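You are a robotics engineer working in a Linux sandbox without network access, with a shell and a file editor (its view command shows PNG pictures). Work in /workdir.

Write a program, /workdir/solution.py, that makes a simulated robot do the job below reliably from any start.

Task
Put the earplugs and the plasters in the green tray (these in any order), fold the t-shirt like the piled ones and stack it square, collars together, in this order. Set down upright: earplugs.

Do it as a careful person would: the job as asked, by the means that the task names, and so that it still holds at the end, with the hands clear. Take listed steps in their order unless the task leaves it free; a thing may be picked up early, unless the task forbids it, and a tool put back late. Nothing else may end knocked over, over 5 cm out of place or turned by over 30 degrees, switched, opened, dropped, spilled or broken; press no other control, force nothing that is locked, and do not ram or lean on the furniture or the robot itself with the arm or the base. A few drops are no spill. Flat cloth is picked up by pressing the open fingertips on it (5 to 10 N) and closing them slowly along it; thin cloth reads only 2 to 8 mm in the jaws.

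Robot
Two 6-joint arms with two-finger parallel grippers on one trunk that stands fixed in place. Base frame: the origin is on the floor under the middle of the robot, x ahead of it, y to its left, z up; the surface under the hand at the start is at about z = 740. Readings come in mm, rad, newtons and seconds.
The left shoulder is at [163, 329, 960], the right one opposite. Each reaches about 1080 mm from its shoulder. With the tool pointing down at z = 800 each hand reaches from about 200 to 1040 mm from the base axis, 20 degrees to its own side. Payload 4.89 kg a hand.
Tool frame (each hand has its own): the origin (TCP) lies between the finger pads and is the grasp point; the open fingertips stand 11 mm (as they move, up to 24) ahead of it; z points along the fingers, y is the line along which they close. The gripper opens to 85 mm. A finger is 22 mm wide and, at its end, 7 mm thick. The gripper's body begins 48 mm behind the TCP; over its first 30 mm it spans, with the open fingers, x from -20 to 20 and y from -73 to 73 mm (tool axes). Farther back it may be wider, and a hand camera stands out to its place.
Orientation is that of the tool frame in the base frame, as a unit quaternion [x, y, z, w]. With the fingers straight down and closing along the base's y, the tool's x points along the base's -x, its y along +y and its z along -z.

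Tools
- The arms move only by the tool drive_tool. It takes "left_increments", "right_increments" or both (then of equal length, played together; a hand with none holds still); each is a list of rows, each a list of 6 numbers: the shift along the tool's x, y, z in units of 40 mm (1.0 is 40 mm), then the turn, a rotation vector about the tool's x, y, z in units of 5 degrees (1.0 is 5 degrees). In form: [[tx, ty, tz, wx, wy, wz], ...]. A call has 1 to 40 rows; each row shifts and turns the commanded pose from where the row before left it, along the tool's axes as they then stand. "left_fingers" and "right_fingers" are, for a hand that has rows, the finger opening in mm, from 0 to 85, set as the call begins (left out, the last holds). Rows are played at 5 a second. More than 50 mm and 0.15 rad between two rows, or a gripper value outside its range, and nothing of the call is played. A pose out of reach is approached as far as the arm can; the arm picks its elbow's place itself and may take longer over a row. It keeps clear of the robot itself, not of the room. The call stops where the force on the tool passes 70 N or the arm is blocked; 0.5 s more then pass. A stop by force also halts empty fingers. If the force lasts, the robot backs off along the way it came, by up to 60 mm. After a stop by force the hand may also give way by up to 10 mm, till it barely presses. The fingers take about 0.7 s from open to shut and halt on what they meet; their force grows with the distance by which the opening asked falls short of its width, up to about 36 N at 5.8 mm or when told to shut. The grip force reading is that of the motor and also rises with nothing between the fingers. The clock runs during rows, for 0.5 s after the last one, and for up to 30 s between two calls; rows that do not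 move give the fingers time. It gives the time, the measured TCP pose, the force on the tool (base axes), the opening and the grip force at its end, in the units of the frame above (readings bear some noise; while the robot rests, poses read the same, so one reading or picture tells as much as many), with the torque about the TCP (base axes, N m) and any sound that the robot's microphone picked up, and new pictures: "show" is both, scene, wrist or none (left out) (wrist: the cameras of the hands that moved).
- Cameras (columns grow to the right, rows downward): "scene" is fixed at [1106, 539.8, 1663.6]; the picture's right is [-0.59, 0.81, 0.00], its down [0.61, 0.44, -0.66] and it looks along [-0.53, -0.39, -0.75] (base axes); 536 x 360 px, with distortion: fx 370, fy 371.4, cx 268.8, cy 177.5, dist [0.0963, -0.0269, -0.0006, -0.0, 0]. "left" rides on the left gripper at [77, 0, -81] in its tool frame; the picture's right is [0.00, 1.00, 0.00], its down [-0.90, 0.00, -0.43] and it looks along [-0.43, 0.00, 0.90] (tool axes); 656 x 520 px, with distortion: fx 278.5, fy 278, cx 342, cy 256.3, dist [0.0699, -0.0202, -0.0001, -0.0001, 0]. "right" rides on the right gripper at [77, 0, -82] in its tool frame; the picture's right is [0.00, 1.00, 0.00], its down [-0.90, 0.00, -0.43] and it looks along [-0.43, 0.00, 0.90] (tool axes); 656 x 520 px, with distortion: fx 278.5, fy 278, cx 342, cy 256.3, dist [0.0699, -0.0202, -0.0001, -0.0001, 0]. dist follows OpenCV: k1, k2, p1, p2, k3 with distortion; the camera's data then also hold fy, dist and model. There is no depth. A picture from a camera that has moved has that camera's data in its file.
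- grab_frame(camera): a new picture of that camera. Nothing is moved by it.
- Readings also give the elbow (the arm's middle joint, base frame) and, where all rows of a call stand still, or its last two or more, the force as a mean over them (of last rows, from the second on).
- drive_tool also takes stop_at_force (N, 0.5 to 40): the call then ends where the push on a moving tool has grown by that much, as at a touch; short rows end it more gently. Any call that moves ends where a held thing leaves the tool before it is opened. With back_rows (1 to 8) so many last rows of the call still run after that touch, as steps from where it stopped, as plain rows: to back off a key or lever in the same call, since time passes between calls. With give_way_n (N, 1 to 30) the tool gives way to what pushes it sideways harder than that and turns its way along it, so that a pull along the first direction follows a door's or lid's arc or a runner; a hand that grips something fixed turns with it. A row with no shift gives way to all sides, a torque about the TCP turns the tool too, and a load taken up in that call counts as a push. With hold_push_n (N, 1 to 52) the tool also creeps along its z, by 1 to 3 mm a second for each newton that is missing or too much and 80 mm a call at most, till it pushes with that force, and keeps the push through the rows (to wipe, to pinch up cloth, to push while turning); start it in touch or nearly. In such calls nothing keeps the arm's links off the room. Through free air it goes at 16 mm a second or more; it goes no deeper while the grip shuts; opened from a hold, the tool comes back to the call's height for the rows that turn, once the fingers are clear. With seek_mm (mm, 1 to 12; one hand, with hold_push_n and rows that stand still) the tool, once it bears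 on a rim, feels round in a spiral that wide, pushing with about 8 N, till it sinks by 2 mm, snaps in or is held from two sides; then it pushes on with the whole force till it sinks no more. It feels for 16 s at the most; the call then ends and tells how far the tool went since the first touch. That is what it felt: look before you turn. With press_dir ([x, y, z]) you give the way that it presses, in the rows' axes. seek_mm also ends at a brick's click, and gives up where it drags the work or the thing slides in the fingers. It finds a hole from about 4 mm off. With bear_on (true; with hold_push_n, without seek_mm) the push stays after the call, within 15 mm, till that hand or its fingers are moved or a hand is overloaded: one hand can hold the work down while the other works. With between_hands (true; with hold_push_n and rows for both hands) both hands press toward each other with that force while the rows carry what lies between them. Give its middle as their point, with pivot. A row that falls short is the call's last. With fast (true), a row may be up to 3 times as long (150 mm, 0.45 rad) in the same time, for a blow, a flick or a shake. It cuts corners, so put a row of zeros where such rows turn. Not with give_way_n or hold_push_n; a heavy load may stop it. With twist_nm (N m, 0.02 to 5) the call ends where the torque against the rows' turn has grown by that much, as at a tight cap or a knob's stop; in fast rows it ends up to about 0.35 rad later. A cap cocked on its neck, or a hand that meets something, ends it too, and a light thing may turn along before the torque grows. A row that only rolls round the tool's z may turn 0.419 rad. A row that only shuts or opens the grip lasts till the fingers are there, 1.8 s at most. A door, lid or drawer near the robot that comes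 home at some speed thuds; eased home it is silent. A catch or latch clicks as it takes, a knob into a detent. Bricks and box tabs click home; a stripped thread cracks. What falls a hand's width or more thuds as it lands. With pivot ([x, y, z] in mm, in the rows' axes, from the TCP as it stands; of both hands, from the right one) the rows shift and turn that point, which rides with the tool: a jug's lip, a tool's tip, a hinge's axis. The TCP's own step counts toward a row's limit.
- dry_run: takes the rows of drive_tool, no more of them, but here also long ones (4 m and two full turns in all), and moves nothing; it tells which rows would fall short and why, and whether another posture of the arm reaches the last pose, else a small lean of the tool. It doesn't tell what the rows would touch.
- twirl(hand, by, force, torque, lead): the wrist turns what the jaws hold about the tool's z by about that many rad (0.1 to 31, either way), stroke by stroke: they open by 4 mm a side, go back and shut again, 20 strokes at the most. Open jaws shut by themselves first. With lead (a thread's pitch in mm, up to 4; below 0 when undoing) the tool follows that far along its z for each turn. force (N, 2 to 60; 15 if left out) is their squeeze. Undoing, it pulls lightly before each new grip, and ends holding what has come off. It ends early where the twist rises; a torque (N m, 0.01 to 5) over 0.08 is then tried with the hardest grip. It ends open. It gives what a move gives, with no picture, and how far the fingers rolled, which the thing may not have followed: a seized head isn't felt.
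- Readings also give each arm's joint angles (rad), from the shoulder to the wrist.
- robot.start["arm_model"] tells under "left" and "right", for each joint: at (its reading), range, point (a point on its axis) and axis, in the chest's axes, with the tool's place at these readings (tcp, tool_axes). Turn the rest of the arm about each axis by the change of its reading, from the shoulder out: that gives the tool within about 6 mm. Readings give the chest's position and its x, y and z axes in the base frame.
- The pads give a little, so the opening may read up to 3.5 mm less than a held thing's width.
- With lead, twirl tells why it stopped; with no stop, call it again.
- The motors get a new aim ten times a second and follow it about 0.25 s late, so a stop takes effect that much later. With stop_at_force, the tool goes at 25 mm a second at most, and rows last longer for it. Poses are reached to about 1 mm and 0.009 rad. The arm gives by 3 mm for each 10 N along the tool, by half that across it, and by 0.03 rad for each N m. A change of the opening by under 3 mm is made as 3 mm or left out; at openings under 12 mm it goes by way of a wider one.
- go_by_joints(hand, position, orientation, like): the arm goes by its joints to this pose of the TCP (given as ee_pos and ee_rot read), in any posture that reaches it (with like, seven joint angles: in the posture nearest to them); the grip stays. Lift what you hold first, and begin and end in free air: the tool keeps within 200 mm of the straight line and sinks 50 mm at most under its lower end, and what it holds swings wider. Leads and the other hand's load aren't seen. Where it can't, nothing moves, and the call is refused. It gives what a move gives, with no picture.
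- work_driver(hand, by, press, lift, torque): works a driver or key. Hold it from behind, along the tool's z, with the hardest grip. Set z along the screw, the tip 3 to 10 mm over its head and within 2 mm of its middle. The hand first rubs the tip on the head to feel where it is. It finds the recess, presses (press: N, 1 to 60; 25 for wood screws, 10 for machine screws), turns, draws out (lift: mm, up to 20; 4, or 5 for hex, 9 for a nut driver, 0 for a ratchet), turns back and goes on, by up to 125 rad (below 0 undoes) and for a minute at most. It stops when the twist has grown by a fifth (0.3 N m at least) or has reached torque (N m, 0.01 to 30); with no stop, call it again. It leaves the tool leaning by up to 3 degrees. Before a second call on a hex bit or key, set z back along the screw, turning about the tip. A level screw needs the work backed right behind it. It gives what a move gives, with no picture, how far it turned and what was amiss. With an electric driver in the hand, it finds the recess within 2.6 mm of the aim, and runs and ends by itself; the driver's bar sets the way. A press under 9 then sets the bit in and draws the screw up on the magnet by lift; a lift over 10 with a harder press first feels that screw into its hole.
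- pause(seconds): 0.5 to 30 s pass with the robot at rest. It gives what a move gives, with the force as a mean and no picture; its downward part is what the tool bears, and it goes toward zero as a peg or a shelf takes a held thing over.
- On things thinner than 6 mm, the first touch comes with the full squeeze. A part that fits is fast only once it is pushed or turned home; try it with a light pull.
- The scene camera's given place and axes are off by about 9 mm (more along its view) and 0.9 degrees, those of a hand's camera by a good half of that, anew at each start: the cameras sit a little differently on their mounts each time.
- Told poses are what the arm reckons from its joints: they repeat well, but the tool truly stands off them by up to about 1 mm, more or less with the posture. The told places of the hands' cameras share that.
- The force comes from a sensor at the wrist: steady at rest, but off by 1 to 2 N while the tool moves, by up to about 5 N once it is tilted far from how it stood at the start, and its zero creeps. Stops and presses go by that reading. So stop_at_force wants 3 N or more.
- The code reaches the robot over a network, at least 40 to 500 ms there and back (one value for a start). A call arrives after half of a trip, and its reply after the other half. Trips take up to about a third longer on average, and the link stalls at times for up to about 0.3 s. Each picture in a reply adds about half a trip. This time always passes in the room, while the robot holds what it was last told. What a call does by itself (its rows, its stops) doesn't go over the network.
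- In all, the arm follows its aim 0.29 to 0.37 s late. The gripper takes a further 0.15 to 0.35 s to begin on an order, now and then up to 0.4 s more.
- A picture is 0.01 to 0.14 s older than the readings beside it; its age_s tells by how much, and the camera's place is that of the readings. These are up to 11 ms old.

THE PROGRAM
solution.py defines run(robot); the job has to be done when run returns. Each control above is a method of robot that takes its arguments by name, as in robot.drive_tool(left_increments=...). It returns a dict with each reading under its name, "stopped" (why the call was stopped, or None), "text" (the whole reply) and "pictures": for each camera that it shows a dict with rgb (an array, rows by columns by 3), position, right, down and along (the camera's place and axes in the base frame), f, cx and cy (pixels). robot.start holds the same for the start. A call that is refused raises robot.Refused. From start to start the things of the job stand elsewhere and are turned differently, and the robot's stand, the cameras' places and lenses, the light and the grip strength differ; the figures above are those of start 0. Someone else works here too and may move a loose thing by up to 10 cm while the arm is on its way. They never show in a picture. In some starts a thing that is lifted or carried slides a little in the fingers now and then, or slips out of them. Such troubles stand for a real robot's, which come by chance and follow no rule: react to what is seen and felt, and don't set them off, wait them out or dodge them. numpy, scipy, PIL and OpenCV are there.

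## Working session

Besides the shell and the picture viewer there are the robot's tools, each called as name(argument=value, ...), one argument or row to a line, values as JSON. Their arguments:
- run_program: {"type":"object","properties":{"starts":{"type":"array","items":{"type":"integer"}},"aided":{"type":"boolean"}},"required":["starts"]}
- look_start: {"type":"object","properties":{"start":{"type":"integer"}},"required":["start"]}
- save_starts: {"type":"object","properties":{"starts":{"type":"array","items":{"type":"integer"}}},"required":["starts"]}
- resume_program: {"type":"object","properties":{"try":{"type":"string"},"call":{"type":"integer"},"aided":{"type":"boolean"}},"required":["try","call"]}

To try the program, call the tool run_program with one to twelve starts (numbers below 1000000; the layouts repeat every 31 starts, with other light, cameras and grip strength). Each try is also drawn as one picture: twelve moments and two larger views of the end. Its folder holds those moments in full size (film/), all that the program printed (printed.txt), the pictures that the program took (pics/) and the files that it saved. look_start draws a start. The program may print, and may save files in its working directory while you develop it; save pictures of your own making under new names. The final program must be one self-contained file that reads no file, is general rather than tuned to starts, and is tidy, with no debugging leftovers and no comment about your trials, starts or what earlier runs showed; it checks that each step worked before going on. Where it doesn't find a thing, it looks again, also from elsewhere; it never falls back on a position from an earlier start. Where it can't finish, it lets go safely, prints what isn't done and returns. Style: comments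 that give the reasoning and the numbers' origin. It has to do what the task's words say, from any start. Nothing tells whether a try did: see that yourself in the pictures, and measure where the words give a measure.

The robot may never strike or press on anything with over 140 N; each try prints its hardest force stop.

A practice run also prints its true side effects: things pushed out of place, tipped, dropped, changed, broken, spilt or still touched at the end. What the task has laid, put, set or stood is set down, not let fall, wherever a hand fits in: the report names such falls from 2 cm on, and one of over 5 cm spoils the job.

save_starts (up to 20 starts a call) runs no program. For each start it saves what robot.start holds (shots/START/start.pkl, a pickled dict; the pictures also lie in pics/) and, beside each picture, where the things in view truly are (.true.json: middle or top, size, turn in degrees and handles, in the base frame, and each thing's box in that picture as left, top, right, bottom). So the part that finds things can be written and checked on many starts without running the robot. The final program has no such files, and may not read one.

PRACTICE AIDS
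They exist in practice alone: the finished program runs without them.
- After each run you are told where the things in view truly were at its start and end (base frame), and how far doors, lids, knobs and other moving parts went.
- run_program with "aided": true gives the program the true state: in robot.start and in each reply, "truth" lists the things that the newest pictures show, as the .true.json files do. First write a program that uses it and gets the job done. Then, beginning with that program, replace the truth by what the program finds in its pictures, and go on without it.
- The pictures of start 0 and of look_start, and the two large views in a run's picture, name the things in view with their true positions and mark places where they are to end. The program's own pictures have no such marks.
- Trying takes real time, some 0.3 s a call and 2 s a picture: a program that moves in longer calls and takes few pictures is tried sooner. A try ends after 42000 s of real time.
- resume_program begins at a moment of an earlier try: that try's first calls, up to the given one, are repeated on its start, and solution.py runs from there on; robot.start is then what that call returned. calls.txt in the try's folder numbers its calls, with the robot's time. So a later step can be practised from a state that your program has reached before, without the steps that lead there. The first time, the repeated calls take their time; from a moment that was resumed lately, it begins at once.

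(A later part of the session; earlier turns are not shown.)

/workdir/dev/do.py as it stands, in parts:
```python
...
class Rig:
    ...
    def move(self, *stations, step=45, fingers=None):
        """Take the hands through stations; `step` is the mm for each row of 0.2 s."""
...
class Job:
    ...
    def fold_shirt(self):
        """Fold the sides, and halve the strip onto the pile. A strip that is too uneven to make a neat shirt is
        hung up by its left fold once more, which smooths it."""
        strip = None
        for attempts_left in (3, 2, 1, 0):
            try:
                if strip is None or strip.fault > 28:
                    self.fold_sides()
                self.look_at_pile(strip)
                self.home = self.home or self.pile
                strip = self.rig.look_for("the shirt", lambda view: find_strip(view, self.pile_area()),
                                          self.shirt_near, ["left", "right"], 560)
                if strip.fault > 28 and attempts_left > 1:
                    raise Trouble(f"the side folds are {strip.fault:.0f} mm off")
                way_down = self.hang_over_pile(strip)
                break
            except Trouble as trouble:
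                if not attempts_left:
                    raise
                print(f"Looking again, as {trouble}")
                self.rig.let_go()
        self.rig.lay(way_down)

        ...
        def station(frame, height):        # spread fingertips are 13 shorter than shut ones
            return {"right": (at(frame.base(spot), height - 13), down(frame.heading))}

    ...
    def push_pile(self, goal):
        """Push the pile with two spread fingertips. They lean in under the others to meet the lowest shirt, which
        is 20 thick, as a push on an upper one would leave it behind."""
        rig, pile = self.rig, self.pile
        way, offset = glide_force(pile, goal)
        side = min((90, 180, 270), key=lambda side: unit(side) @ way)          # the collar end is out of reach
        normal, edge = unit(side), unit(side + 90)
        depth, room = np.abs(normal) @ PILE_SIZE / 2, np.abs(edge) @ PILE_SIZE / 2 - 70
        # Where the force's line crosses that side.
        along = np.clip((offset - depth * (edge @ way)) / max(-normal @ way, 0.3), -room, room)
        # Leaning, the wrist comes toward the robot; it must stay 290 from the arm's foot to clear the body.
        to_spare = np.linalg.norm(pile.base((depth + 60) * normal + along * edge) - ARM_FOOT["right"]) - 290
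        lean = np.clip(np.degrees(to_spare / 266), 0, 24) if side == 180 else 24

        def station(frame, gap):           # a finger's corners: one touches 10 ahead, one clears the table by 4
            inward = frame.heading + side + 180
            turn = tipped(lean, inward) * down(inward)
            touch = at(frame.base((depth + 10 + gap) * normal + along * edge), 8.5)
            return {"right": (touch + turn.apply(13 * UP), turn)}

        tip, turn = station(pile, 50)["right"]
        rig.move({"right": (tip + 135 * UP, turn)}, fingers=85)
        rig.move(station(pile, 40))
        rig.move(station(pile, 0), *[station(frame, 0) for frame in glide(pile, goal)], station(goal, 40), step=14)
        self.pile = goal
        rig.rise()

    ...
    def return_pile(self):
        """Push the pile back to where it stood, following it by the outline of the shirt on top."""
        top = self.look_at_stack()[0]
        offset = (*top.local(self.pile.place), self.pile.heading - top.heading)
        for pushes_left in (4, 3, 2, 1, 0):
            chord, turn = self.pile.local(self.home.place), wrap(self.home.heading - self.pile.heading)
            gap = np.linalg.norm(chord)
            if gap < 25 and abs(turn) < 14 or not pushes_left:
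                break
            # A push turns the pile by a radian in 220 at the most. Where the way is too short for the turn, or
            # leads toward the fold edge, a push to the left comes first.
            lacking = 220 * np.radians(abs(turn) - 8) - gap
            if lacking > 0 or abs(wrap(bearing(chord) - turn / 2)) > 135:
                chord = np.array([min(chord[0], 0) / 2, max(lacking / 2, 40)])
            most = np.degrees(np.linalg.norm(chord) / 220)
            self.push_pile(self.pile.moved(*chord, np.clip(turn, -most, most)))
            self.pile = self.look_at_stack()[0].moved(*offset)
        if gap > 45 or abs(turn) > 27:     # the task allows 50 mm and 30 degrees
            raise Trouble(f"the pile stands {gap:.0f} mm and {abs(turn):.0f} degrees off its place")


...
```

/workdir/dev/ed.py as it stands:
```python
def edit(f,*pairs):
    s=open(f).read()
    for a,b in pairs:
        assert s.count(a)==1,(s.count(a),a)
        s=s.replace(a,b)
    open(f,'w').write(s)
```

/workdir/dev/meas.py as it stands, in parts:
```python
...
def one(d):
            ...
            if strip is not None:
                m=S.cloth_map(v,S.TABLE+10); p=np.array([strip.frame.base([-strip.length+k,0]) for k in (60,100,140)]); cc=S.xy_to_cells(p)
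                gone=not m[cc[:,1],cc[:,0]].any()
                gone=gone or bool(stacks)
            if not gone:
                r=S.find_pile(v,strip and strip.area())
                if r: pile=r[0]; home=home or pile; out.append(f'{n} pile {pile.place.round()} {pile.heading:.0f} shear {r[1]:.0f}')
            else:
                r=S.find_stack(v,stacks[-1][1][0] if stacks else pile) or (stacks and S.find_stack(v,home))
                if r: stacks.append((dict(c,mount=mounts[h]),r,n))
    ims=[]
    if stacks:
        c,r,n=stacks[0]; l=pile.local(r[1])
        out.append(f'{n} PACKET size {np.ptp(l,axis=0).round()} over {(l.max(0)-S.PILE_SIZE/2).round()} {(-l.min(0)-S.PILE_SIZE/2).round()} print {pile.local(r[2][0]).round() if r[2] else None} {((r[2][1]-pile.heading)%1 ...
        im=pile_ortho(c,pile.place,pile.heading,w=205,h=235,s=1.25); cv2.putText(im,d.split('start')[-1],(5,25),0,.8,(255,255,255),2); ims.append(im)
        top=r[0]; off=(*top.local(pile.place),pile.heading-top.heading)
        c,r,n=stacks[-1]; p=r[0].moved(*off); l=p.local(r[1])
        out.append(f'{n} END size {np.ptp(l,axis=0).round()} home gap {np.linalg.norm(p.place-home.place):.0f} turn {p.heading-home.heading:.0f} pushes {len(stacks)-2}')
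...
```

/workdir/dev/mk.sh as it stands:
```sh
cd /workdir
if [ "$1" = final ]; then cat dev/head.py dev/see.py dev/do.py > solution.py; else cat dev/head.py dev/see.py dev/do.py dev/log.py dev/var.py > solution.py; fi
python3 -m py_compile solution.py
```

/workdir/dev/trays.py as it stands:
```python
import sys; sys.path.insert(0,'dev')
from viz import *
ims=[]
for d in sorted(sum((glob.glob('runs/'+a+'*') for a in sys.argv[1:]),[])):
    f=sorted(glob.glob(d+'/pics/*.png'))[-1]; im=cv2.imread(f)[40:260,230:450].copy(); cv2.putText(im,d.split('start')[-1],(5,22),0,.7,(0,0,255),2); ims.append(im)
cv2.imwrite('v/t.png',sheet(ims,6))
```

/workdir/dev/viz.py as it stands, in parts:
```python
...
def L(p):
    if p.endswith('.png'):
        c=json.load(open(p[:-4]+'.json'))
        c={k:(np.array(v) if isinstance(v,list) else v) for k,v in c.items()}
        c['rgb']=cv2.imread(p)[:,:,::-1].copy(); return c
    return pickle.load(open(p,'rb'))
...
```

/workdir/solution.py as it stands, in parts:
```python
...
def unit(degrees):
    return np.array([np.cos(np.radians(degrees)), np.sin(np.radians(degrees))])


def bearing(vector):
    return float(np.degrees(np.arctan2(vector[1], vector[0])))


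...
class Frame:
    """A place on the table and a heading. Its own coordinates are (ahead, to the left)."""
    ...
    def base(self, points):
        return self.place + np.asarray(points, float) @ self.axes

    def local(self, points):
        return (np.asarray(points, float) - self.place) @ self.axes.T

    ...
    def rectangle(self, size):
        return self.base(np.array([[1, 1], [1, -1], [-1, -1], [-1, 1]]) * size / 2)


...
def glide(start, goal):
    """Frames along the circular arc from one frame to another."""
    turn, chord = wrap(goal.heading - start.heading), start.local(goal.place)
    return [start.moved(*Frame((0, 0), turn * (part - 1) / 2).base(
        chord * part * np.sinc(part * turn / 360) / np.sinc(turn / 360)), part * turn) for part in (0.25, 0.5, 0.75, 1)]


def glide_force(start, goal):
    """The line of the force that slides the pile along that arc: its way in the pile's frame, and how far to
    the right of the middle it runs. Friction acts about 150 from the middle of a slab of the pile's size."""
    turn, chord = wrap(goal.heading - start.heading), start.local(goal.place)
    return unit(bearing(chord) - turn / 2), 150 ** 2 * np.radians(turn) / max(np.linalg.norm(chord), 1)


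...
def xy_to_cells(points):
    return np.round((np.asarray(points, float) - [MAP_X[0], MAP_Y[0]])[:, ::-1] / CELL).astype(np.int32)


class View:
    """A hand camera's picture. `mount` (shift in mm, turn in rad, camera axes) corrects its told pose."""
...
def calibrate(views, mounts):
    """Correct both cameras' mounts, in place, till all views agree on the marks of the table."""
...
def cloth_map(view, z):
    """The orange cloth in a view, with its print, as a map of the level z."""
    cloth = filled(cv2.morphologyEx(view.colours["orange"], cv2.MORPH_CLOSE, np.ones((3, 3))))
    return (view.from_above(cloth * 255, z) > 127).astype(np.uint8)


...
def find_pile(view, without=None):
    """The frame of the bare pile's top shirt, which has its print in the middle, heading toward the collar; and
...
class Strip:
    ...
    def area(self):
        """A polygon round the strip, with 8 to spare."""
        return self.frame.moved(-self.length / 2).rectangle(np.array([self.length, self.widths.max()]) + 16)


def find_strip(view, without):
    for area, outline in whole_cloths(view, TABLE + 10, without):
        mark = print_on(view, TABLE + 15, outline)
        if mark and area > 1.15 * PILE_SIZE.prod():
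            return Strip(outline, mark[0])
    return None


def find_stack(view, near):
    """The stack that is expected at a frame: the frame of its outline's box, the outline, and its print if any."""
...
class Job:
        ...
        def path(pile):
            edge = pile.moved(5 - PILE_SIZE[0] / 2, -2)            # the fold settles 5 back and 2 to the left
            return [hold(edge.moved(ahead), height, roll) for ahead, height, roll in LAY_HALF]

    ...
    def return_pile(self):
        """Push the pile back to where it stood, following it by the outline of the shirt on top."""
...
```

View /workdir/v/t.png

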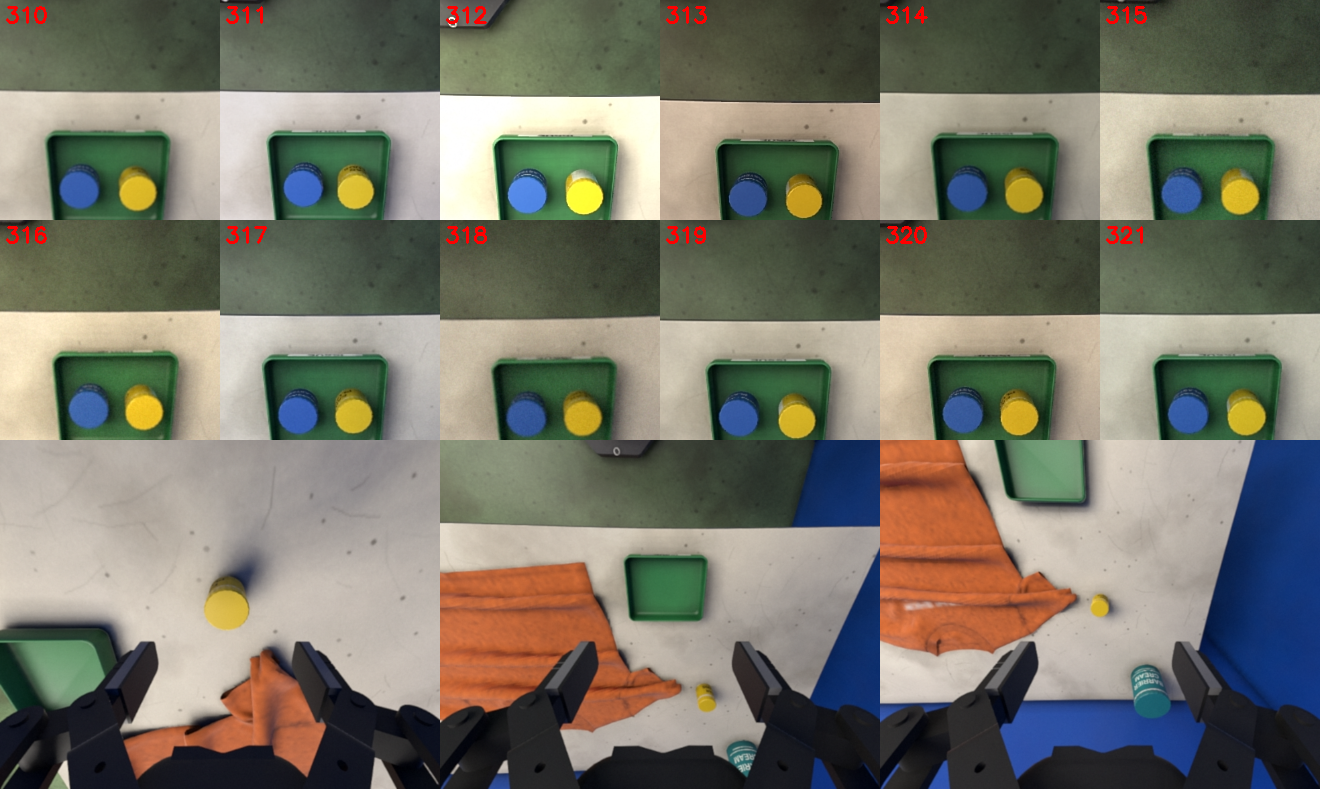

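run_program(
  starts=[322,323,324,325,326,327,328,329,330,331,332,333],
  aided=false,
)

```text
start 322: the program ran to its end; ended at 208 s after 86 calls; force stops 0; side effects: none; picture: runs/034_start322/film.png
truly, at the start (base frame, mm): earplugs middle [718.0, 377.0, 766.0], turned 103.0 degrees; green tray top [598.0, 260.0, 744.0], turned -90.0 degrees; plasters middle [791.0, -412.0, 762.0], turned -85.0 degrees; orange t-shirt middle [807.0, -79.0, 750.0], its own corners (two of the hem, then the upper outer ends) [[550.0, 106.0, 742.0], [574.0, -368.0, 750.0], [947.0, -393.0, 743.0], [871.0, 288.0, 766.0]], the middle of its top edge [1035.0, -36.0, 742.0], 70% lying open; green tray middle [598.0, 260.0, 755.0], turned -90.0 degrees
truly, at the end (base frame, mm): earplugs middle [597.0, 294.0, 770.0], turned 102.0 degrees; green tray top [598.0, 260.0, 744.0], turned -90.0 degrees; plasters middle [597.0, 228.0, 766.0], turned -84.0 degrees; orange t-shirt middle [762.0, -618.0, 793.0], its own corners (two of the hem, then the upper outer ends) [[911.0, -570.0, 789.0], [877.0, -668.0, 794.0], [859.0, -645.0, 794.0], [856.0, -633.0, 805.0]], the middle of its top edge [939.0, -638.0, 781.0], 28% lying open; folded orange t-shirt middle [782.0, -615.0, 769.0], turned -96.0 degrees

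start 323: the program ran to its end; ended at 225 s after 80 calls; force stops 0; side effects: none; picture: runs/034_start323/film.png
truly, at the start (base frame, mm): earplugs middle [752.0, 236.0, 766.0], turned 102.0 degrees; green tray top [598.0, 210.0, 744.0], turned -90.0 degrees; plasters middle [718.0, -451.0, 762.0], turned -99.0 degrees; orange t-shirt middle [807.0, -129.0, 750.0], its own corners (two of the hem, then the upper outer ends) [[550.0, 56.0, 742.0], [574.0, -418.0, 750.0], [947.0, -443.0, 743.0], [871.0, 238.0, 766.0]], the middle of its top edge [1035.0, -86.0, 742.0], 70% lying open; green tray middle [598.0, 210.0, 755.0], turned -90.0 degrees; folded orange t-shirt middle [801.0, -655.0, 769.0], turned -93.0 degrees
truly, at the end (base frame, mm): earplugs middle [599.0, 243.0, 770.0], turned 101.0 degrees; green tray top [598.0, 210.0, 744.0], turned -90.0 degrees; plasters middle [598.0, 178.0, 766.0], turned -99.0 degrees; orange t-shirt middle [763.0, -648.0, 794.0], its own corners (two of the hem, then the upper outer ends) [[889.0, -625.0, 798.0], [872.0, -690.0, 784.0], [856.0, -689.0, 795.0], [864.0, -663.0, 809.0]], the middle of its top edge [946.0, -662.0, 781.0], 28% lying open

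start 324: the program ran to its end; ended at 180 s after 80 calls; force stops 0; side effects: none; picture: runs/034_start324/film.png
truly, at the start (base frame, mm): earplugs middle [802.0, 471.0, 766.0], turned 61.0 degrees; green tray top [548.0, 360.0, 744.0], turned -90.0 degrees; plasters middle [724.0, -276.0, 762.0], turned -97.0 degrees; orange t-shirt middle [757.0, 21.0, 750.0], its own corners (two of the hem, then the upper outer ends) [[500.0, 206.0, 742.0], [524.0, -268.0, 750.0], [897.0, -293.0, 743.0], [821.0, 388.0, 766.0]], the middle of its top edge [985.0, 64.0, 742.0], 70% lying open; green tray middle [548.0, 360.0, 755.0], turned -90.0 degrees
truly, at the end (base frame, mm): earplugs middle [547.0, 394.0, 770.0], turned 61.0 degrees; green tray top [548.0, 360.0, 744.0], turned -90.0 degrees; plasters middle [550.0, 324.0, 766.0], turned -126.0 degrees; orange t-shirt middle [660.0, -517.0, 794.0], its own corners (two of the hem, then the upper outer ends) [[781.0, -396.0, 788.0], [771.0, -520.0, 794.0], [739.0, -498.0, 796.0], [752.0, -543.0, 809.0]], the middle of its top edge [840.0, -478.0, 781.0], 28% lying open; folded orange t-shirt middle [680.0, -508.0, 769.0], turned -75.0 degrees; folded orange t-shirt middle [683.0, -513.0, 749.0], turned -78.0 degrees; green tray middle [548.0, 360.0, 755.0], turned -90.0 degrees

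start 325: the program ran to its end; ended at 199 s after 80 calls; force stops 0; side effects: none; picture: runs/034_start325/film.png
truly, at the start (base frame, mm): earplugs middle [673.0, 254.0, 766.0], turned -111.0 degrees; green tray top [548.0, 310.0, 744.0], turned -90.0 degrees; plasters middle [748.0, -329.0, 762.0], turned -114.0 degrees; orange t-shirt middle [757.0, -29.0, 750.0], its own corners (two of the hem, then the upper outer ends) [[500.0, 156.0, 742.0], [524.0, -318.0, 750.0], [897.0, -343.0, 743.0], [821.0, 338.0, 766.0]], the middle of its top edge [985.0, 14.0, 742.0], 70% lying open; green tray middle [548.0, 310.0, 755.0], turned -90.0 degrees
truly, at the end (base frame, mm): earplugs middle [549.0, 344.0, 770.0], turned -155.0 degrees; green tray top [548.0, 310.0, 744.0], turned -90.0 degrees; plasters middle [548.0, 278.0, 766.0], turned -100.0 degrees; orange t-shirt middle [690.0, -556.0, 792.0], its own corners (two of the hem, then the upper outer ends) [[846.0, -519.0, 784.0], [798.0, -611.0, 788.0], [757.0, -593.0, 794.0], [766.0, -631.0, 798.0]], the middle of its top edge [872.0, -591.0, 781.0], 28% lying open; folded orange t-shirt middle [708.0, -558.0, 769.0], turned -101.0 degrees; folded orange t-shirt middle [712.0, -562.0, 749.0], turned -101.0 degrees; green tray middle [548.0, 310.0, 755.0], turned -90.0 degrees

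start 326: the program ran to its end; ended at 189 s after 80 calls; force stops 0; side effects: none; picture: runs/034_start326/film.png
truly, at the start (base frame, mm): earplugs middle [730.0, 231.0, 766.0], turned -102.0 degrees; green tray top [548.0, 210.0, 744.0], turned -90.0 degrees; plasters middle [651.0, -438.0, 762.0], turned -94.0 degrees; orange t-shirt middle [757.0, -129.0, 750.0], its own corners (two of the hem, then the upper outer ends) [[500.0, 56.0, 742.0], [524.0, -418.0, 750.0], [897.0, -443.0, 743.0], [821.0, 238.0, 766.0]], the middle of its top edge [985.0, -86.0, 742.0], 70% lying open; green tray middle [548.0, 210.0, 755.0], turned -90.0 degrees
truly, at the end (base frame, mm): earplugs middle [549.0, 244.0, 770.0], turned -131.0 degrees; green tray top [548.0, 210.0, 744.0], turned -90.0 degrees; plasters middle [549.0, 176.0, 766.0], turned -95.0 degrees; orange t-shirt middle [692.0, -627.0, 793.0], its own corners (two of the hem, then the upper outer ends) [[857.0, -581.0, 789.0], [797.0, -680.0, 785.0], [765.0, -644.0, 784.0], [767.0, -695.0, 807.0]], the middle of its top edge [875.0, -656.0, 781.0], 28% lying open; folded orange t-shirt middle [712.0, -631.0, 769.0], turned -99.0 degrees; folded orange t-shirt middle [719.0, -636.0, 749.0], turned -100.0 degrees

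start 327: the program ran to its end; ended at 190 s after 86 calls; force stops 0; side effects: none; picture: runs/034_start327/film.png
truly, at the start (base frame, mm): earplugs middle [760.0, 483.0, 766.0], turned -32.0 degrees; green tray top [548.0, 410.0, 744.0], turned -90.0 degrees; plasters middle [726.0, -245.0, 762.0], turned -84.0 degrees; orange t-shirt middle [757.0, 71.0, 750.0], its own corners (two of the hem, then the upper outer ends) [[500.0, 256.0, 742.0], [524.0, -218.0, 750.0], [897.0, -243.0, 743.0], [821.0, 438.0, 766.0]], the middle of its top edge [985.0, 114.0, 742.0], 70% lying open; green tray middle [548.0, 410.0, 755.0], turned -90.0 degrees
truly, at the end (base frame, mm): earplugs middle [548.0, 445.0, 770.0], turned -32.0 degrees; green tray top [548.0, 410.0, 744.0], turned -90.0 degrees; plasters middle [548.0, 375.0, 766.0], turned -69.0 degrees; orange t-shirt middle [649.0, -460.0, 791.0], its own corners (two of the hem, then the upper outer ends) [[789.0, -380.0, 788.0], [768.0, -496.0, 782.0], [744.0, -446.0, 785.0], [734.0, -506.0, 799.0]], the middle of its top edge [834.0, -445.0, 781.0], 28% lying open; green tray middle [548.0, 410.0, 755.0], turned -90.0 degrees; folded orange t-shirt middle [669.0, -458.0, 769.0], turned -85.0 degrees; folded orange t-shirt middle [673.0, -455.0, 749.0], turned -86.0 degrees

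start 328: the program ran to its end; ended at 219 s after 90 calls; force stops 0; side effects: none; picture: runs/034_start328/film.png
truly, at the start (base frame, mm): earplugs middle [676.0, 514.0, 766.0], turned 172.0 degrees; green tray top [548.0, 410.0, 744.0], turned -90.0 degrees; plasters middle [680.0, -244.0, 762.0], turned -90.0 degrees; orange t-shirt middle [757.0, 71.0, 750.0], its own corners (two of the hem, then the upper outer ends) [[500.0, 256.0, 742.0], [524.0, -218.0, 750.0], [897.0, -243.0, 743.0], [821.0, 438.0, 766.0]], the middle of its top edge [985.0, 114.0, 742.0], 70% lying open; green tray middle [548.0, 410.0, 755.0], turned -90.0 degrees
truly, at the end (base frame, mm): earplugs middle [548.0, 443.0, 770.0], turned -172.0 degrees; green tray top [548.0, 410.0, 744.0], turned -90.0 degrees; plasters middle [549.0, 377.0, 766.0], turned -90.0 degrees; orange t-shirt middle [665.0, -464.0, 794.0], its own corners (two of the hem, then the upper outer ends) [[805.0, -410.0, 790.0], [776.0, -516.0, 789.0], [749.0, -457.0, 787.0], [775.0, -456.0, 799.0]], the middle of its top edge [846.0, -493.0, 781.0], 28% lying open; green tray middle [548.0, 410.0, 755.0], turned -90.0 degrees; folded orange t-shirt middle [684.0, -464.0, 769.0], turned -93.0 degrees; folded orange t-shirt middle [688.0, -470.0, 749.0], turned -94.0 degrees

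start 329: the program ran to its end; ended at 195 s after 80 calls; force stops 0; side effects: none; picture: runs/034_start329/film.png
truly, at the start (base frame, mm): earplugs middle [747.0, 315.0, 766.0], turned -104.0 degrees; green tray top [548.0, 260.0, 744.0], turned -90.0 degrees; plasters middle [729.0, -415.0, 762.0], turned -81.0 degrees; orange t-shirt middle [757.0, -79.0, 750.0], its own corners (two of the hem, then the upper outer ends) [[500.0, 106.0, 742.0], [524.0, -368.0, 750.0], [897.0, -393.0, 743.0], [821.0, 288.0, 766.0]], the middle of its top edge [985.0, -36.0, 742.0], 70% lying open; green tray middle [548.0, 260.0, 755.0], turned -90.0 degrees; folded orange t-shirt middle [692.0, -642.0, 769.0], turned -85.0 degrees; folded orange t-shirt middle [697.0, -644.0, 749.0], turned -87.0 degrees
truly, at the end (base frame, mm): earplugs middle [548.0, 297.0, 770.0], turned -122.0 degrees; green tray top [548.0, 260.0, 744.0], turned -90.0 degrees; plasters middle [548.0, 226.0, 766.0], turned -80.0 degrees; orange t-shirt middle [668.0, -626.0, 792.0], its own corners (two of the hem, then the upper outer ends) [[802.0, -568.0, 794.0], [784.0, -648.0, 788.0], [752.0, -611.0, 791.0], [758.0, -666.0, 805.0]], the middle of its top edge [853.0, -620.0, 781.0], 29% lying open; folded orange t-shirt middle [689.0, -629.0, 769.0], turned -88.0 degrees; folded orange t-shirt middle [695.0, -624.0, 749.0], turned -89.0 degrees

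start 330: the program ran to its end; ended at 195 s after 80 calls; force stops 0; side effects: none; picture: runs/034_start330/film.png
truly, at the start (base frame, mm): earplugs middle [745.0, 253.0, 766.0], turned -95.0 degrees; green tray top [598.0, 260.0, 744.0], turned -90.0 degrees; plasters middle [672.0, -421.0, 762.0], turned -100.0 degrees; orange t-shirt middle [807.0, -79.0, 750.0], its own corners (two of the hem, then the upper outer ends) [[550.0, 106.0, 742.0], [574.0, -368.0, 750.0], [947.0, -393.0, 743.0], [871.0, 288.0, 766.0]], the middle of its top edge [1035.0, -36.0, 742.0], 70% lying open; green tray middle [598.0, 260.0, 755.0], turned -90.0 degrees
truly, at the end (base frame, mm): earplugs middle [599.0, 293.0, 770.0], turned -110.0 degrees; green tray top [598.0, 260.0, 744.0], turned -90.0 degrees; plasters middle [597.0, 228.0, 766.0], turned -100.0 degrees; orange t-shirt middle [707.0, -617.0, 793.0], its own corners (two of the hem, then the upper outer ends) [[859.0, -579.0, 789.0], [827.0, -653.0, 791.0], [789.0, -653.0, 800.0], [794.0, -667.0, 807.0]], the middle of its top edge [887.0, -624.0, 781.0], 27% lying open; folded orange t-shirt middle [728.0, -619.0, 769.0], turned -93.0 degrees; folded orange t-shirt middle [734.0, -622.0, 749.0], turned -94.0 degrees

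start 331: the program ran to its end; ended at 233 s after 97 calls; force stops 0; side effects: none; picture: runs/034_start331/film.png
truly, at the start (base frame, mm): earplugs middle [643.0, 449.0, 766.0], turned -155.0 degrees; green tray top [498.0, 360.0, 744.0], turned -90.0 degrees; plasters middle [662.0, -286.0, 762.0], turned -94.0 degrees; orange t-shirt middle [707.0, 21.0, 750.0], its own corners (two of the hem, then the upper outer ends) [[450.0, 206.0, 742.0], [474.0, -268.0, 750.0], [847.0, -293.0, 743.0], [771.0, 388.0, 766.0]], the middle of its top edge [935.0, 64.0, 742.0], 70% lying open; green tray middle [498.0, 360.0, 755.0], turned -90.0 degrees
truly, at the end (base frame, mm): earplugs middle [499.0, 393.0, 770.0], turned -155.0 degrees; green tray top [498.0, 360.0, 744.0], turned -90.0 degrees; plasters middle [498.0, 327.0, 766.0], turned -109.0 degrees; orange t-shirt middle [621.0, -508.0, 793.0], its own corners (two of the hem, then the upper outer ends) [[786.0, -478.0, 792.0], [723.0, -568.0, 788.0], [708.0, -524.0, 787.0], [719.0, -542.0, 798.0]], the middle of its top edge [793.0, -567.0, 781.0], 29% lying open; folded orange t-shirt middle [647.0, -513.0, 769.0], turned -106.0 degrees; folded orange t-shirt middle [649.0, -513.0, 749.0], turned -105.0 degrees; green tray middle [498.0, 360.0, 755.0], turned -90.0 degrees

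start 332: the program ran to its end; ended at 193 s after 81 calls; force stops 0; side effects: none; picture: runs/034_start332/film.png
truly, at the start (base frame, mm): earplugs middle [836.0, 356.0, 766.0], turned 14.0 degrees; green tray top [598.0, 210.0, 744.0], turned -90.0 degrees; plasters middle [797.0, -430.0, 762.0], turned -80.0 degrees; orange t-shirt middle [807.0, -129.0, 750.0], its own corners (two of the hem, then the upper outer ends) [[550.0, 56.0, 742.0], [574.0, -418.0, 750.0], [947.0, -443.0, 743.0], [871.0, 238.0, 766.0]], the middle of its top edge [1035.0, -86.0, 742.0], 70% lying open; green tray middle [598.0, 210.0, 755.0], turned -90.0 degrees
truly, at the end (base frame, mm): earplugs middle [599.0, 244.0, 770.0], turned 14.0 degrees; green tray top [598.0, 210.0, 744.0], turned -90.0 degrees; plasters middle [599.0, 175.0, 766.0], turned -65.0 degrees; orange t-shirt middle [739.0, -686.0, 793.0], its own corners (two of the hem, then the upper outer ends) [[858.0, -599.0, 792.0], [846.0, -695.0, 795.0], [836.0, -665.0, 789.0], [842.0, -718.0, 806.0]], the middle of its top edge [924.0, -648.0, 781.0], 28% lying open; folded orange t-shirt middle [755.0, -681.0, 769.0], turned -78.0 degrees

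start 333: the program ran to its end; ended at 225 s after 86 calls; force stops 0; side effects: none; picture: runs/034_start333/film.png
truly, at the start (base frame, mm): earplugs middle [717.0, 363.0, 766.0], turned 160.0 degrees; green tray top [598.0, 260.0, 744.0], turned -90.0 degrees; plasters middle [666.0, -406.0, 762.0], turned -87.0 degrees; orange t-shirt middle [807.0, -79.0, 750.0], its own corners (two of the hem, then the upper outer ends) [[550.0, 106.0, 742.0], [574.0, -368.0, 750.0], [947.0, -393.0, 743.0], [871.0, 288.0, 766.0]], the middle of its top edge [1035.0, -36.0, 742.0], 70% lying open; green tray middle [598.0, 260.0, 755.0], turned -90.0 degrees
truly, at the end (base frame, mm): earplugs middle [598.0, 295.0, 770.0], turned 175.0 degrees; green tray top [598.0, 260.0, 744.0], turned -90.0 degrees; plasters middle [596.0, 222.0, 766.0], turned -101.0 degrees; orange t-shirt middle [743.0, -605.0, 793.0], its own corners (two of the hem, then the upper outer ends) [[890.0, -562.0, 792.0], [855.0, -653.0, 788.0], [819.0, -632.0, 793.0], [832.0, -653.0, 802.0]], the middle of its top edge [927.0, -622.0, 781.0], 28% lying open; folded orange t-shirt middle [763.0, -607.0, 769.0], turned -95.0 degrees; folded orange t-shirt middle [765.0, -617.0, 749.0], turned -95.0 degrees
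```

```bash
cd /workdir && cmp solution.py dev/final_033.py && OMP_NUM_THREADS=1 python3 dev/meas.py 034; python3 dev/trays.py 034; cat runs/034_*/printed.txt
```

```text
== runs/034_start322 061 pile [ 788. -620.] -6 shear 2; 063 strip len 690 w [264, 262, 261, 257] fault 11; 072 pile [ 671. -449.] 28 shear 1; 089 PACKET size [367. 299.] over [-12.  -4.] [ 8. 17.] print [ 3. -3.] -1; 106 END size [367. 298.] home gap 5 turn -1 pushes 2
== runs/034_start323 064 pile [ 804. -657.] -3 shear 2; 066 strip len 688 w [262, 264, 260, 258] fault 8; 075 pile [ 672. -465.] 35 shear 1; 092 PACKET size [376. 283.] over [-6. -1.] [10. -2.] print [ 8. -3.] -0; 102 END size [374. 279.] home gap 19 turn -2 pushes 1
== runs/034_start324 061 pile [ 675. -512.] 4 shear 2; 063 strip len 686 w [262, 263, 262, 260] fault 10; 072 pile [ 672. -432.] 31 shear 3; 089 PACKET size [370. 286.] over [-7. -5.] [6. 5.] print [ 9. -8.] -1; 099 END size [370. 285.] home gap 7 turn 11 pushes 1
== runs/034_start325 062 pile [ 727. -576.] -9 shear 3; 064 strip len 689 w [262, 258, 262, 263] fault 7; 073 pile [ 671. -430.] 34 shear 2; 090 PACKET size [374. 287.] over [-4.  3.] [ 6. -2.] print [10. -3.] -0; 100 END size [286. 372.] home gap 31 turn 87 pushes 1
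== runs/034_start326 061 pile [ 721. -646.] -6 shear 2; 063 strip len 686 w [262, 261, 266, 263] fault 10; 072 pile [ 673. -428.] 28 shear 2; 089 PACKET size [372. 283.] over [-7. -1.] [ 7. -2.] print [11. -0.] -0; 099 END size [372. 283.] home gap 16 turn -3 pushes 1
== runs/034_start327 061 pile [ 681. -469.] 6 shear 1; 063 strip len 688 w [255, 253, 257, 257] fault 3; 072 pile [ 671. -421.] 27 shear 1; 089 PACKET size [372. 286.] over [-8. -1.] [8. 1.] print [ 9. -1.] 0; 106 END size [372. 285.] home gap 15 turn -0 pushes 2
== runs/034_start328 063 pile [ 706. -475.] -2 shear 3; 065 strip len 685 w [255, 259, 262, 258] fault 6; 074 pile [ 669. -427.] 32 shear 2; 096 PACKET size [380. 298.] over [-2. -1.] [10. 13.] print [ 9. -7.] -1; 113 END size [377. 298.] home gap 24 turn -3 pushes 2
== runs/034_start329 062 pile [ 697. -640.] 5 shear 1; 064 strip len 685 w [253, 258, 258, 259] fault 5; 073 pile [ 675. -435.] 32 shear 1; 090 PACKET size [373. 292.] over [-5.  7.] [ 6. -1.] print [10. -3.] -1; 100 END size [370. 292.] home gap 15 turn -4 pushes 1
== runs/034_start330 061 pile [ 741. -632.] 0 shear 1; 063 strip len 692 w [260, 262, 260, 259] fault 6; 072 pile [ 669. -457.] 35 shear 2; 089 PACKET size [373. 289.] over [-8.  5.] [ 8. -2.] print [5. 1.] 1; 099 END size [371. 284.] home gap 17 turn -3 pushes 1
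== runs/034_start331 062 pile [ 662. -528.] -12 shear 2; 064 strip len 689 w [269, 268, 265, 257] fault 16; 073 pile [ 670. -441.] 23 shear 3; 082 pile [ 667. -432.] 29 shear 2; 104 PACKET size [376. 309.] over [-11.   2.] [15. 20.] print [-3. -1.] -3; 121 END size [376. 307.] home gap 20 turn -4 pushes 2
== runs/034_start332 060 pile [ 763. -688.] 13 shear 3; 062 strip len 688 w [262, 259, 260, 258] fault 10; 072 pile [ 672. -465.] 32 shear 2; 089 PACKET size [381. 283.] over [ 2. -3.] [ 7. -0.] print [9. 1.] 0; 099 END size [379. 284.] home gap 10 turn -2 pushes 1
== runs/034_start333 065 pile [ 769. -610.] -4 shear 2; 067 strip len 685 w [261, 261, 260, 258] fault 8; 076 pile [ 673. -463.] 34 shear 16; 093 PACKET size [372. 301.] over [-6.  5.] [ 6. 10.] print [9. 3.] 0; 110 END size [371. 284.] home gap 10 turn -2 pushes 2
```

View /workdir/v/b.png

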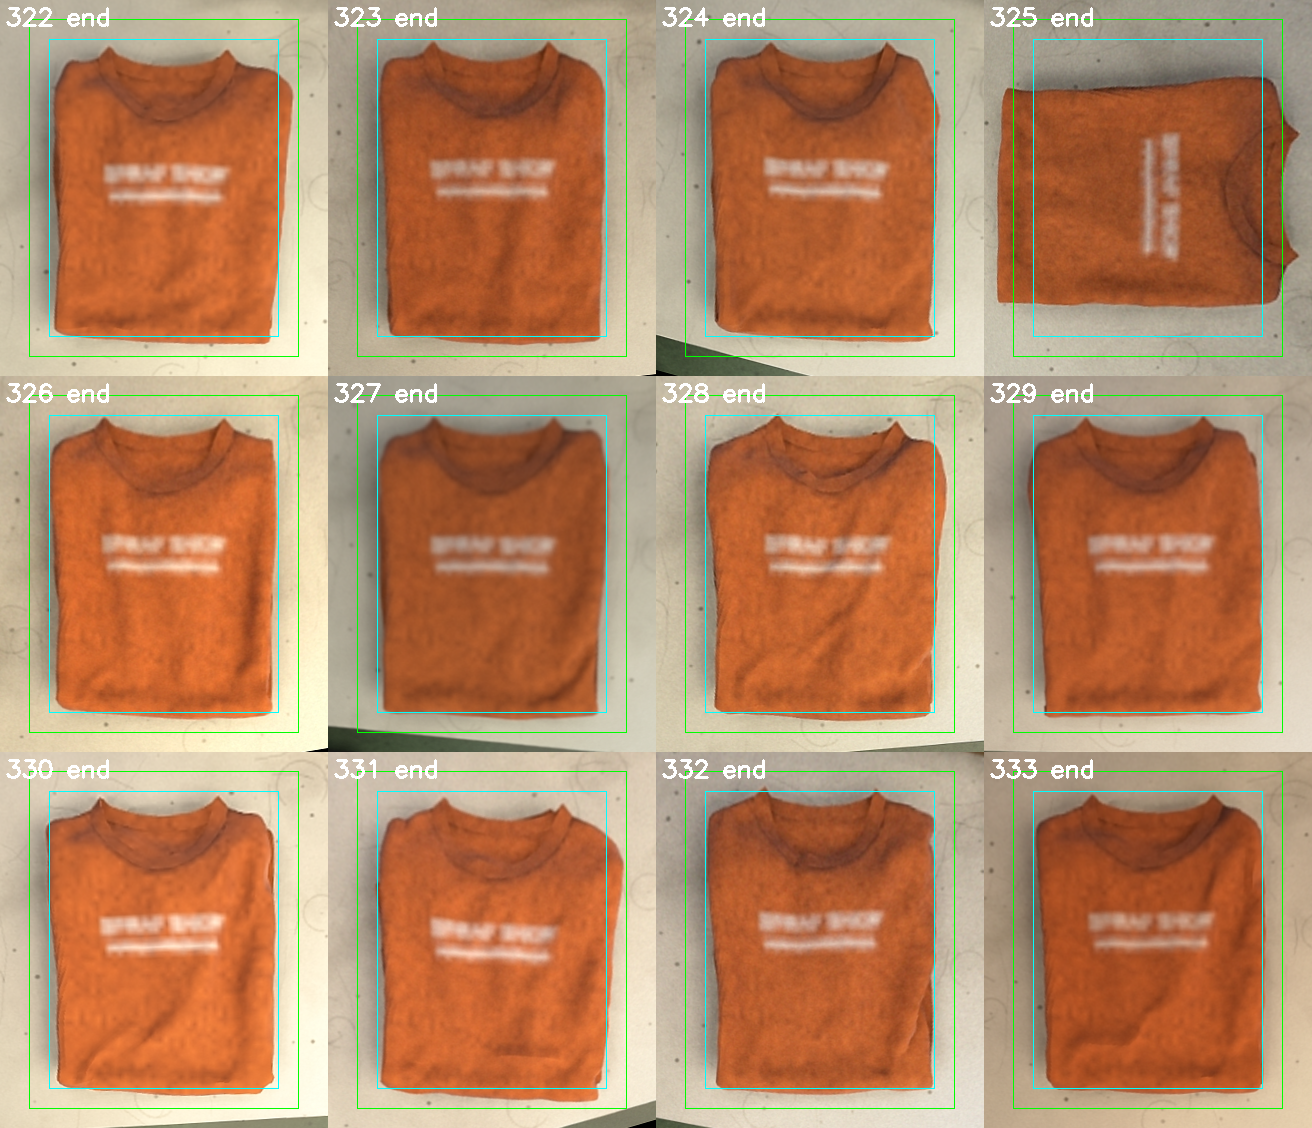

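View /workdir/v/t.png

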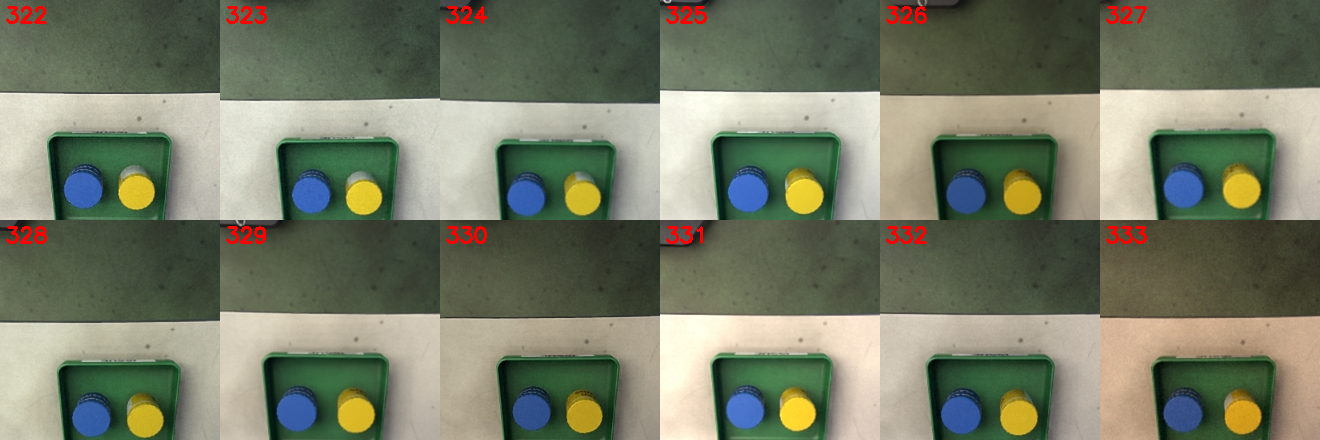

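```bash
cd /workdir && cat > dev/push.py <<'E'
"""Aim against outcome of each return push, replayed from the pictures."""
import sys,glob,os,importlib.util; sys.path.insert(0,'dev')
from viz import *
from multiprocessing import Pool
def one(d):
    spec=importlib.util.spec_from_file_location('S',d+'/solution.py'); S=importlib.util.module_from_spec(spec); spec.loader.exec_module(S)
    fs=sorted(f for f in glob.glob(d+'/pics/*.png') if not os.path.basename(f).startswith('000') and 'scene' not in f)
    mounts={'left':np.zeros(6),'right':np.zeros(6)}
    cs=[(L(f),os.path.basename(f)[4:-4],os.path.basename(f)[:3]) for f in fs]
    vs=[S.View(c,h,mounts[h]) for c,h,_ in cs]
    S.calibrate(vs[:6],mounts)
    strip=None; pile=None; home=None; rest=[]
    for (c,h,n),v in list(zip(cs,vs))[6:]:
        if h=='left' and pile and not rest:
            strip=S.find_strip(v,pile.rectangle(S.PILE_SIZE+30)) or strip; continue
        if h=='right':
            gone=bool(rest)
            if strip is not None and not gone:
                m=S.cloth_map(v,S.TABLE+10); cc=S.xy_to_cells(np.array([strip.frame.base([-strip.length+k,0]) for k in (60,100,140)])); gone=not m[cc[:,1],cc[:,0]].any()
            if gone: rest.append(v)
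            else:
                r=S.find_pile(v,strip and strip.area())
                if r: pile=r[0]; home=home or pile
    job=S.Job(None); job.pile,job.home=pile,home; log=[]; it=iter(rest)
    job.look_at_stack=lambda: S.find_stack(next(it),job.pile)
    def push(goal):
        log.append([job.pile,goal]); job.pile=goal
    job.push_pile=push
    job.return_pile()
    res=[]
    for (a,g),b in zip(log,[l[0] for l in log[1:]]+[job.pile]):
        way,off=S.glide_force(a,g); side=min((90,180,270),key=lambda s:S.unit(s)@way)
        res.append((d[-3:],side,*a.local(g.place),g.heading-a.heading,S.bearing(way),off,*g.local(b.place),b.heading-g.heading))
    res.append((d[-3:],0,0,0,0,0,0,*home.local(job.pile.place),job.pile.heading-home.heading))
    return res
if __name__=='__main__':
    ds=sorted(sum((glob.glob('runs/'+a+'*') for a in sys.argv[1:]),[]))
    with Pool(4) as P: R=sum(P.map(one,ds),[])
    print('start side | chord turn | way offset | error ahead left turn')
    for r in sorted(R,key=lambda r:(r[1],r[0])): print(r[0],'%4d | %4.0f %4.0f %4.0f | %4.0f %4.0f | %4.0f %4.0f %5.1f'%r[1:])
E
OMP_NUM_THREADS=1 python3 dev/push.py 033 034
```

```text
multiprocessing.pool.RemoteTraceback: 
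"""
Traceback (most recent call last):
  File "/workdir/dev/push.py", line 29, in one
    job.return_pile()
    ~~~~~~~~~~~~~~~^^
  File "/workdir/runs/033_start312/solution.py", line 1150, in return_pile
    self.pile = self.look_at_stack()[0].moved(*offset)
                ~~~~~~~~~~~~~~~~~~~~^^^
TypeError: 'NoneType' object is not subscriptable
"""

The above exception was the direct cause of the following exception:

Traceback (most recent call last):
  File "/workdir/dev/push.py", line 38, in <module>
    with Pool(4) as P: R=sum(P.map(one,ds),[])
                             ~~~~~^^^^^^^^
TypeError: 'NoneType' object is not subscriptable
```

```bash
cd /workdir && python3 - <<'E'
import sys; sys.path.insert(0,'dev')
from ed import edit
edit('dev/push.py',("job.look_at_stack=lambda: S.find_stack(next(it),job.pile)","job.look_at_stack=lambda: next(filter(None,(S.find_stack(v,job.pile) for v in it)))"))
E
OMP_NUM_THREADS=1 python3 dev/push.py 033 034
```

```text
start side | chord turn | way offset | error ahead left turn
310    0 |    0    0    0 |    0    0 |   -7   12  -1.6
311    0 |    0    0    0 |    0    0 |   -8   11  -0.7
312    0 |    0    0    0 |    0    0 |    9    5   7.4
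313    0 |    0    0    0 |    0    0 |   -9    9  -1.9
314    0 |    0    0    0 |    0    0 |  -10   13  -2.2
315    0 |    0    0    0 |    0    0 |   -7   14  -2.4
316    0 |    0    0    0 |    0    0 |  -14   13  -0.8
317    0 |    0    0    0 |    0    0 |  -10   13  -2.2
318    0 |    0    0    0 |    0    0 |    2   -2   0.9
319    0 |    0    0    0 |    0    0 |   -6   11  -0.5
320    0 |    0    0    0 |    0    0 |  -21   12  -4.2
321    0 |    0    0    0 |    0    0 |   -5   10  -1.1
322    0 |    0    0    0 |    0    0 |   -3    4  -0.6
323    0 |    0    0    0 |    0    0 |  -18    8  -1.9
324    0 |    0    0    0 |    0    0 |    6    4  10.7
325    0 |    0    0    0 |    0    0 |  -18   17  -2.9
326    0 |    0    0    0 |    0    0 |   -7   15  -2.7
327    0 |    0    0    0 |    0    0 |  -10   13  -0.1
328    0 |    0    0    0 |    0    0 |  -20   15  -3.3
329    0 |    0    0    0 |    0    0 |   -3   15  -3.7
330    0 |    0    0    0 |    0    0 |  -11   15  -3.8
331    0 |    0    0    0 |    0    0 |  -15   13  -4.3
332    0 |    0    0    0 |    0    0 |   -4    9  -2.0
333    0 |    0    0    0 |    0    0 |   -4   10  -2.2
310   90 |    6 -259  -20 |  -79  -31 |   -7   12  -1.6
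311   90 |  -24 -146  -24 |  -87  -64 |   -8   11  -0.7
312   90 | -112  -86  -37 | -124 -102 |   43   -3  15.8
312   90 |  -21  -31  -10 | -120 -102 |    9    4   4.5
313   90 |   26 -149  -17 |  -71  -45 |   -9    9  -1.9
314   90 |   -6 -103  -22 |  -82  -83 |  -10   13  -2.2
315   90 |  -89 -175  -25 | -104  -51 |   -7   14  -2.4
316   90 |   13 -116  -14 |  -76  -48 |  -14   13  -0.8
317   90 |    8 -132  -20 |  -77  -59 |  -10   13  -2.2
318   90 |   36 -125  -24 |  -62  -73 |  -26   11  -5.3
319   90 |  -32 -266  -24 |  -85  -35 |   -6   11  -0.5
320   90 |    9 -144  -34 |  -69  -93 |  -21   12  -4.2
321   90 |  -46 -219  -37 |  -83  -65 |  -22   16  -5.9
322   90 |   21 -206  -34 |  -67  -65 |  -25   10  -4.9
323   90 |    0 -233  -38 |  -71  -64 |  -18    8  -1.9
324   90 |  -39  -71  -21 | -108 -102 |    6    3   5.1
325   90 |  -35 -152  -41 |  -82 -102 |  -18   18  -4.7
326   90 |  -58 -215  -34 |  -88  -60 |   -7   15  -2.7
327   90 |    6  -86  -11 |  -80  -49 |  -10   13  -0.1
328   90 |   22  -97  -22 |  -66  -87 |  -20   15  -3.3
329   90 |  -89 -187  -27 | -102  -51 |   -3   15  -3.7
330   90 |  -40 -185  -34 |  -85  -71 |  -11   15  -3.8
331   90 |  -15 -125  -31 |  -81  -98 |  -15   13  -4.3
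332   90 |  -39 -238  -19 |  -90  -31 |   -4    9  -2.0
333   90 |   -2 -175  -38 |  -72  -85 |  -34   21  -6.4
318  180 |   27   -9    5 |  -21   74 |    2   -2   0.9
321  180 |   24  -14    6 |  -34   85 |   -5   10  -1.1
322  180 |   26   -8    5 |  -20   72 |   -3    4  -0.6
333  180 |   36  -17    6 |  -29   63 |   -4   10  -2.2
312  270 |  -20   40  -12 |  123 -102 |    3    4   6.5
314  270 |  -18   40  -11 |  120 -102 |    5    1   2.1
318  270 |   -0   40  -10 |   95 -102 |    3    0  -0.5
327  270 |   -6   40  -11 |  104 -102 |    3    0   0.2
328  270 |    0   40  -10 |   95 -102 |    3   -1  -0.7
331  270 |  -25   40  -12 |  128 -102 |   10    2   2.9
```

```bash
cd /workdir && python3 - <<'E'
import sys; sys.path.insert(0,'dev')
from ed import edit
edit('dev/do.py',
("""                if strip.fault > 28 and attempts_left > 1:
""","""                if strip.fault > (28 if attempts_left > 1 else 45):
"""),
("""        \"\"\"Fold the sides, and halve the strip onto the pile. A strip that is too uneven to make a neat shirt is
        hung up by its left fold once more, which smooths it.\"\"\"""",
"""        \"\"\"Fold the sides, and halve the strip onto the pile. A strip that is off by over 28, which would use up
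        the task's tolerance, is hung up by its left fold once more, which smooths it. Over 45 it can't end neat.\"\"\""""),
("""        rig.move(station(pile, 40))
        rig.move(station(pile, 0), *[station(frame, 0) for frame in glide(pile, goal)], station(goal, 40), step=14)
""","""        rig.move(station(pile, 40))
        # The pile lags about 8 behind the fingers.
        rig.move(station(pile, 0), *[station(frame, -8) for frame in glide(pile, goal)], station(goal, 40), step=14)
"""),
("""        for pushes_left in (4, 3, 2, 1, 0):
            chord, turn""","""        for pushes_left in range(5, -1, -1):
            chord, turn"""),
("""            if gap < 25 and abs(turn) < 14 or not pushes_left:
""","""            if gap < 14 and abs(turn) < 6 or not pushes_left:          # about what one push misses by
"""),
("lacking = 220 * np.radians(abs(turn) - 8) - gap","lacking = 220 * np.radians(abs(turn) - 3) - gap"),
)
edit('dev/meas.py',("r=S.find_stack(v,stacks[-1][1][0] if stacks else pile) or (stacks and S.find_stack(v,home))\n",
"r=S.find_stack(v,S.Frame(stacks[-1][1][0].place,home.heading+12) if stacks else pile) or (stacks and S.find_stack(v,home))\n"))
E
bash dev/mk.sh final && awk 'length>120{print FILENAME": "FNR}' solution.py; diff dev/final_033.py solution.py
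```

```text
917,918c917,918
<         """Fold the sides, and halve the strip onto the pile. A strip that is too uneven to make a neat shirt is
<         hung up by its left fold once more, which smooths it."""
---
>         """Fold the sides, and halve the strip onto the pile. A strip that is off by over 28, which would use up
>         the task's tolerance, is hung up by its left fold once more, which smooths it. Over 45 it can't end neat."""
928c928
<                 if strip.fault > 28 and attempts_left > 1:
---
>                 if strip.fault > (28 if attempts_left > 1 else 45):
1116c1116,1117
<         rig.move(station(pile, 0), *[station(frame, 0) for frame in glide(pile, goal)], station(goal, 40), step=14)
---
>         # The pile lags about 8 behind the fingers.
>         rig.move(station(pile, 0), *[station(frame, -8) for frame in glide(pile, goal)], station(goal, 40), step=14)
1138c1139
<         for pushes_left in (4, 3, 2, 1, 0):
---
>         for pushes_left in range(5, -1, -1):
1141c1142
<             if gap < 25 and abs(turn) < 14 or not pushes_left:
---
>             if gap < 14 and abs(turn) < 6 or not pushes_left:          # about what one push misses by
1145c1146
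<             lacking = 220 * np.radians(abs(turn) - 8) - gap
---
>             lacking = 220 * np.radians(abs(turn) - 3) - gap
```

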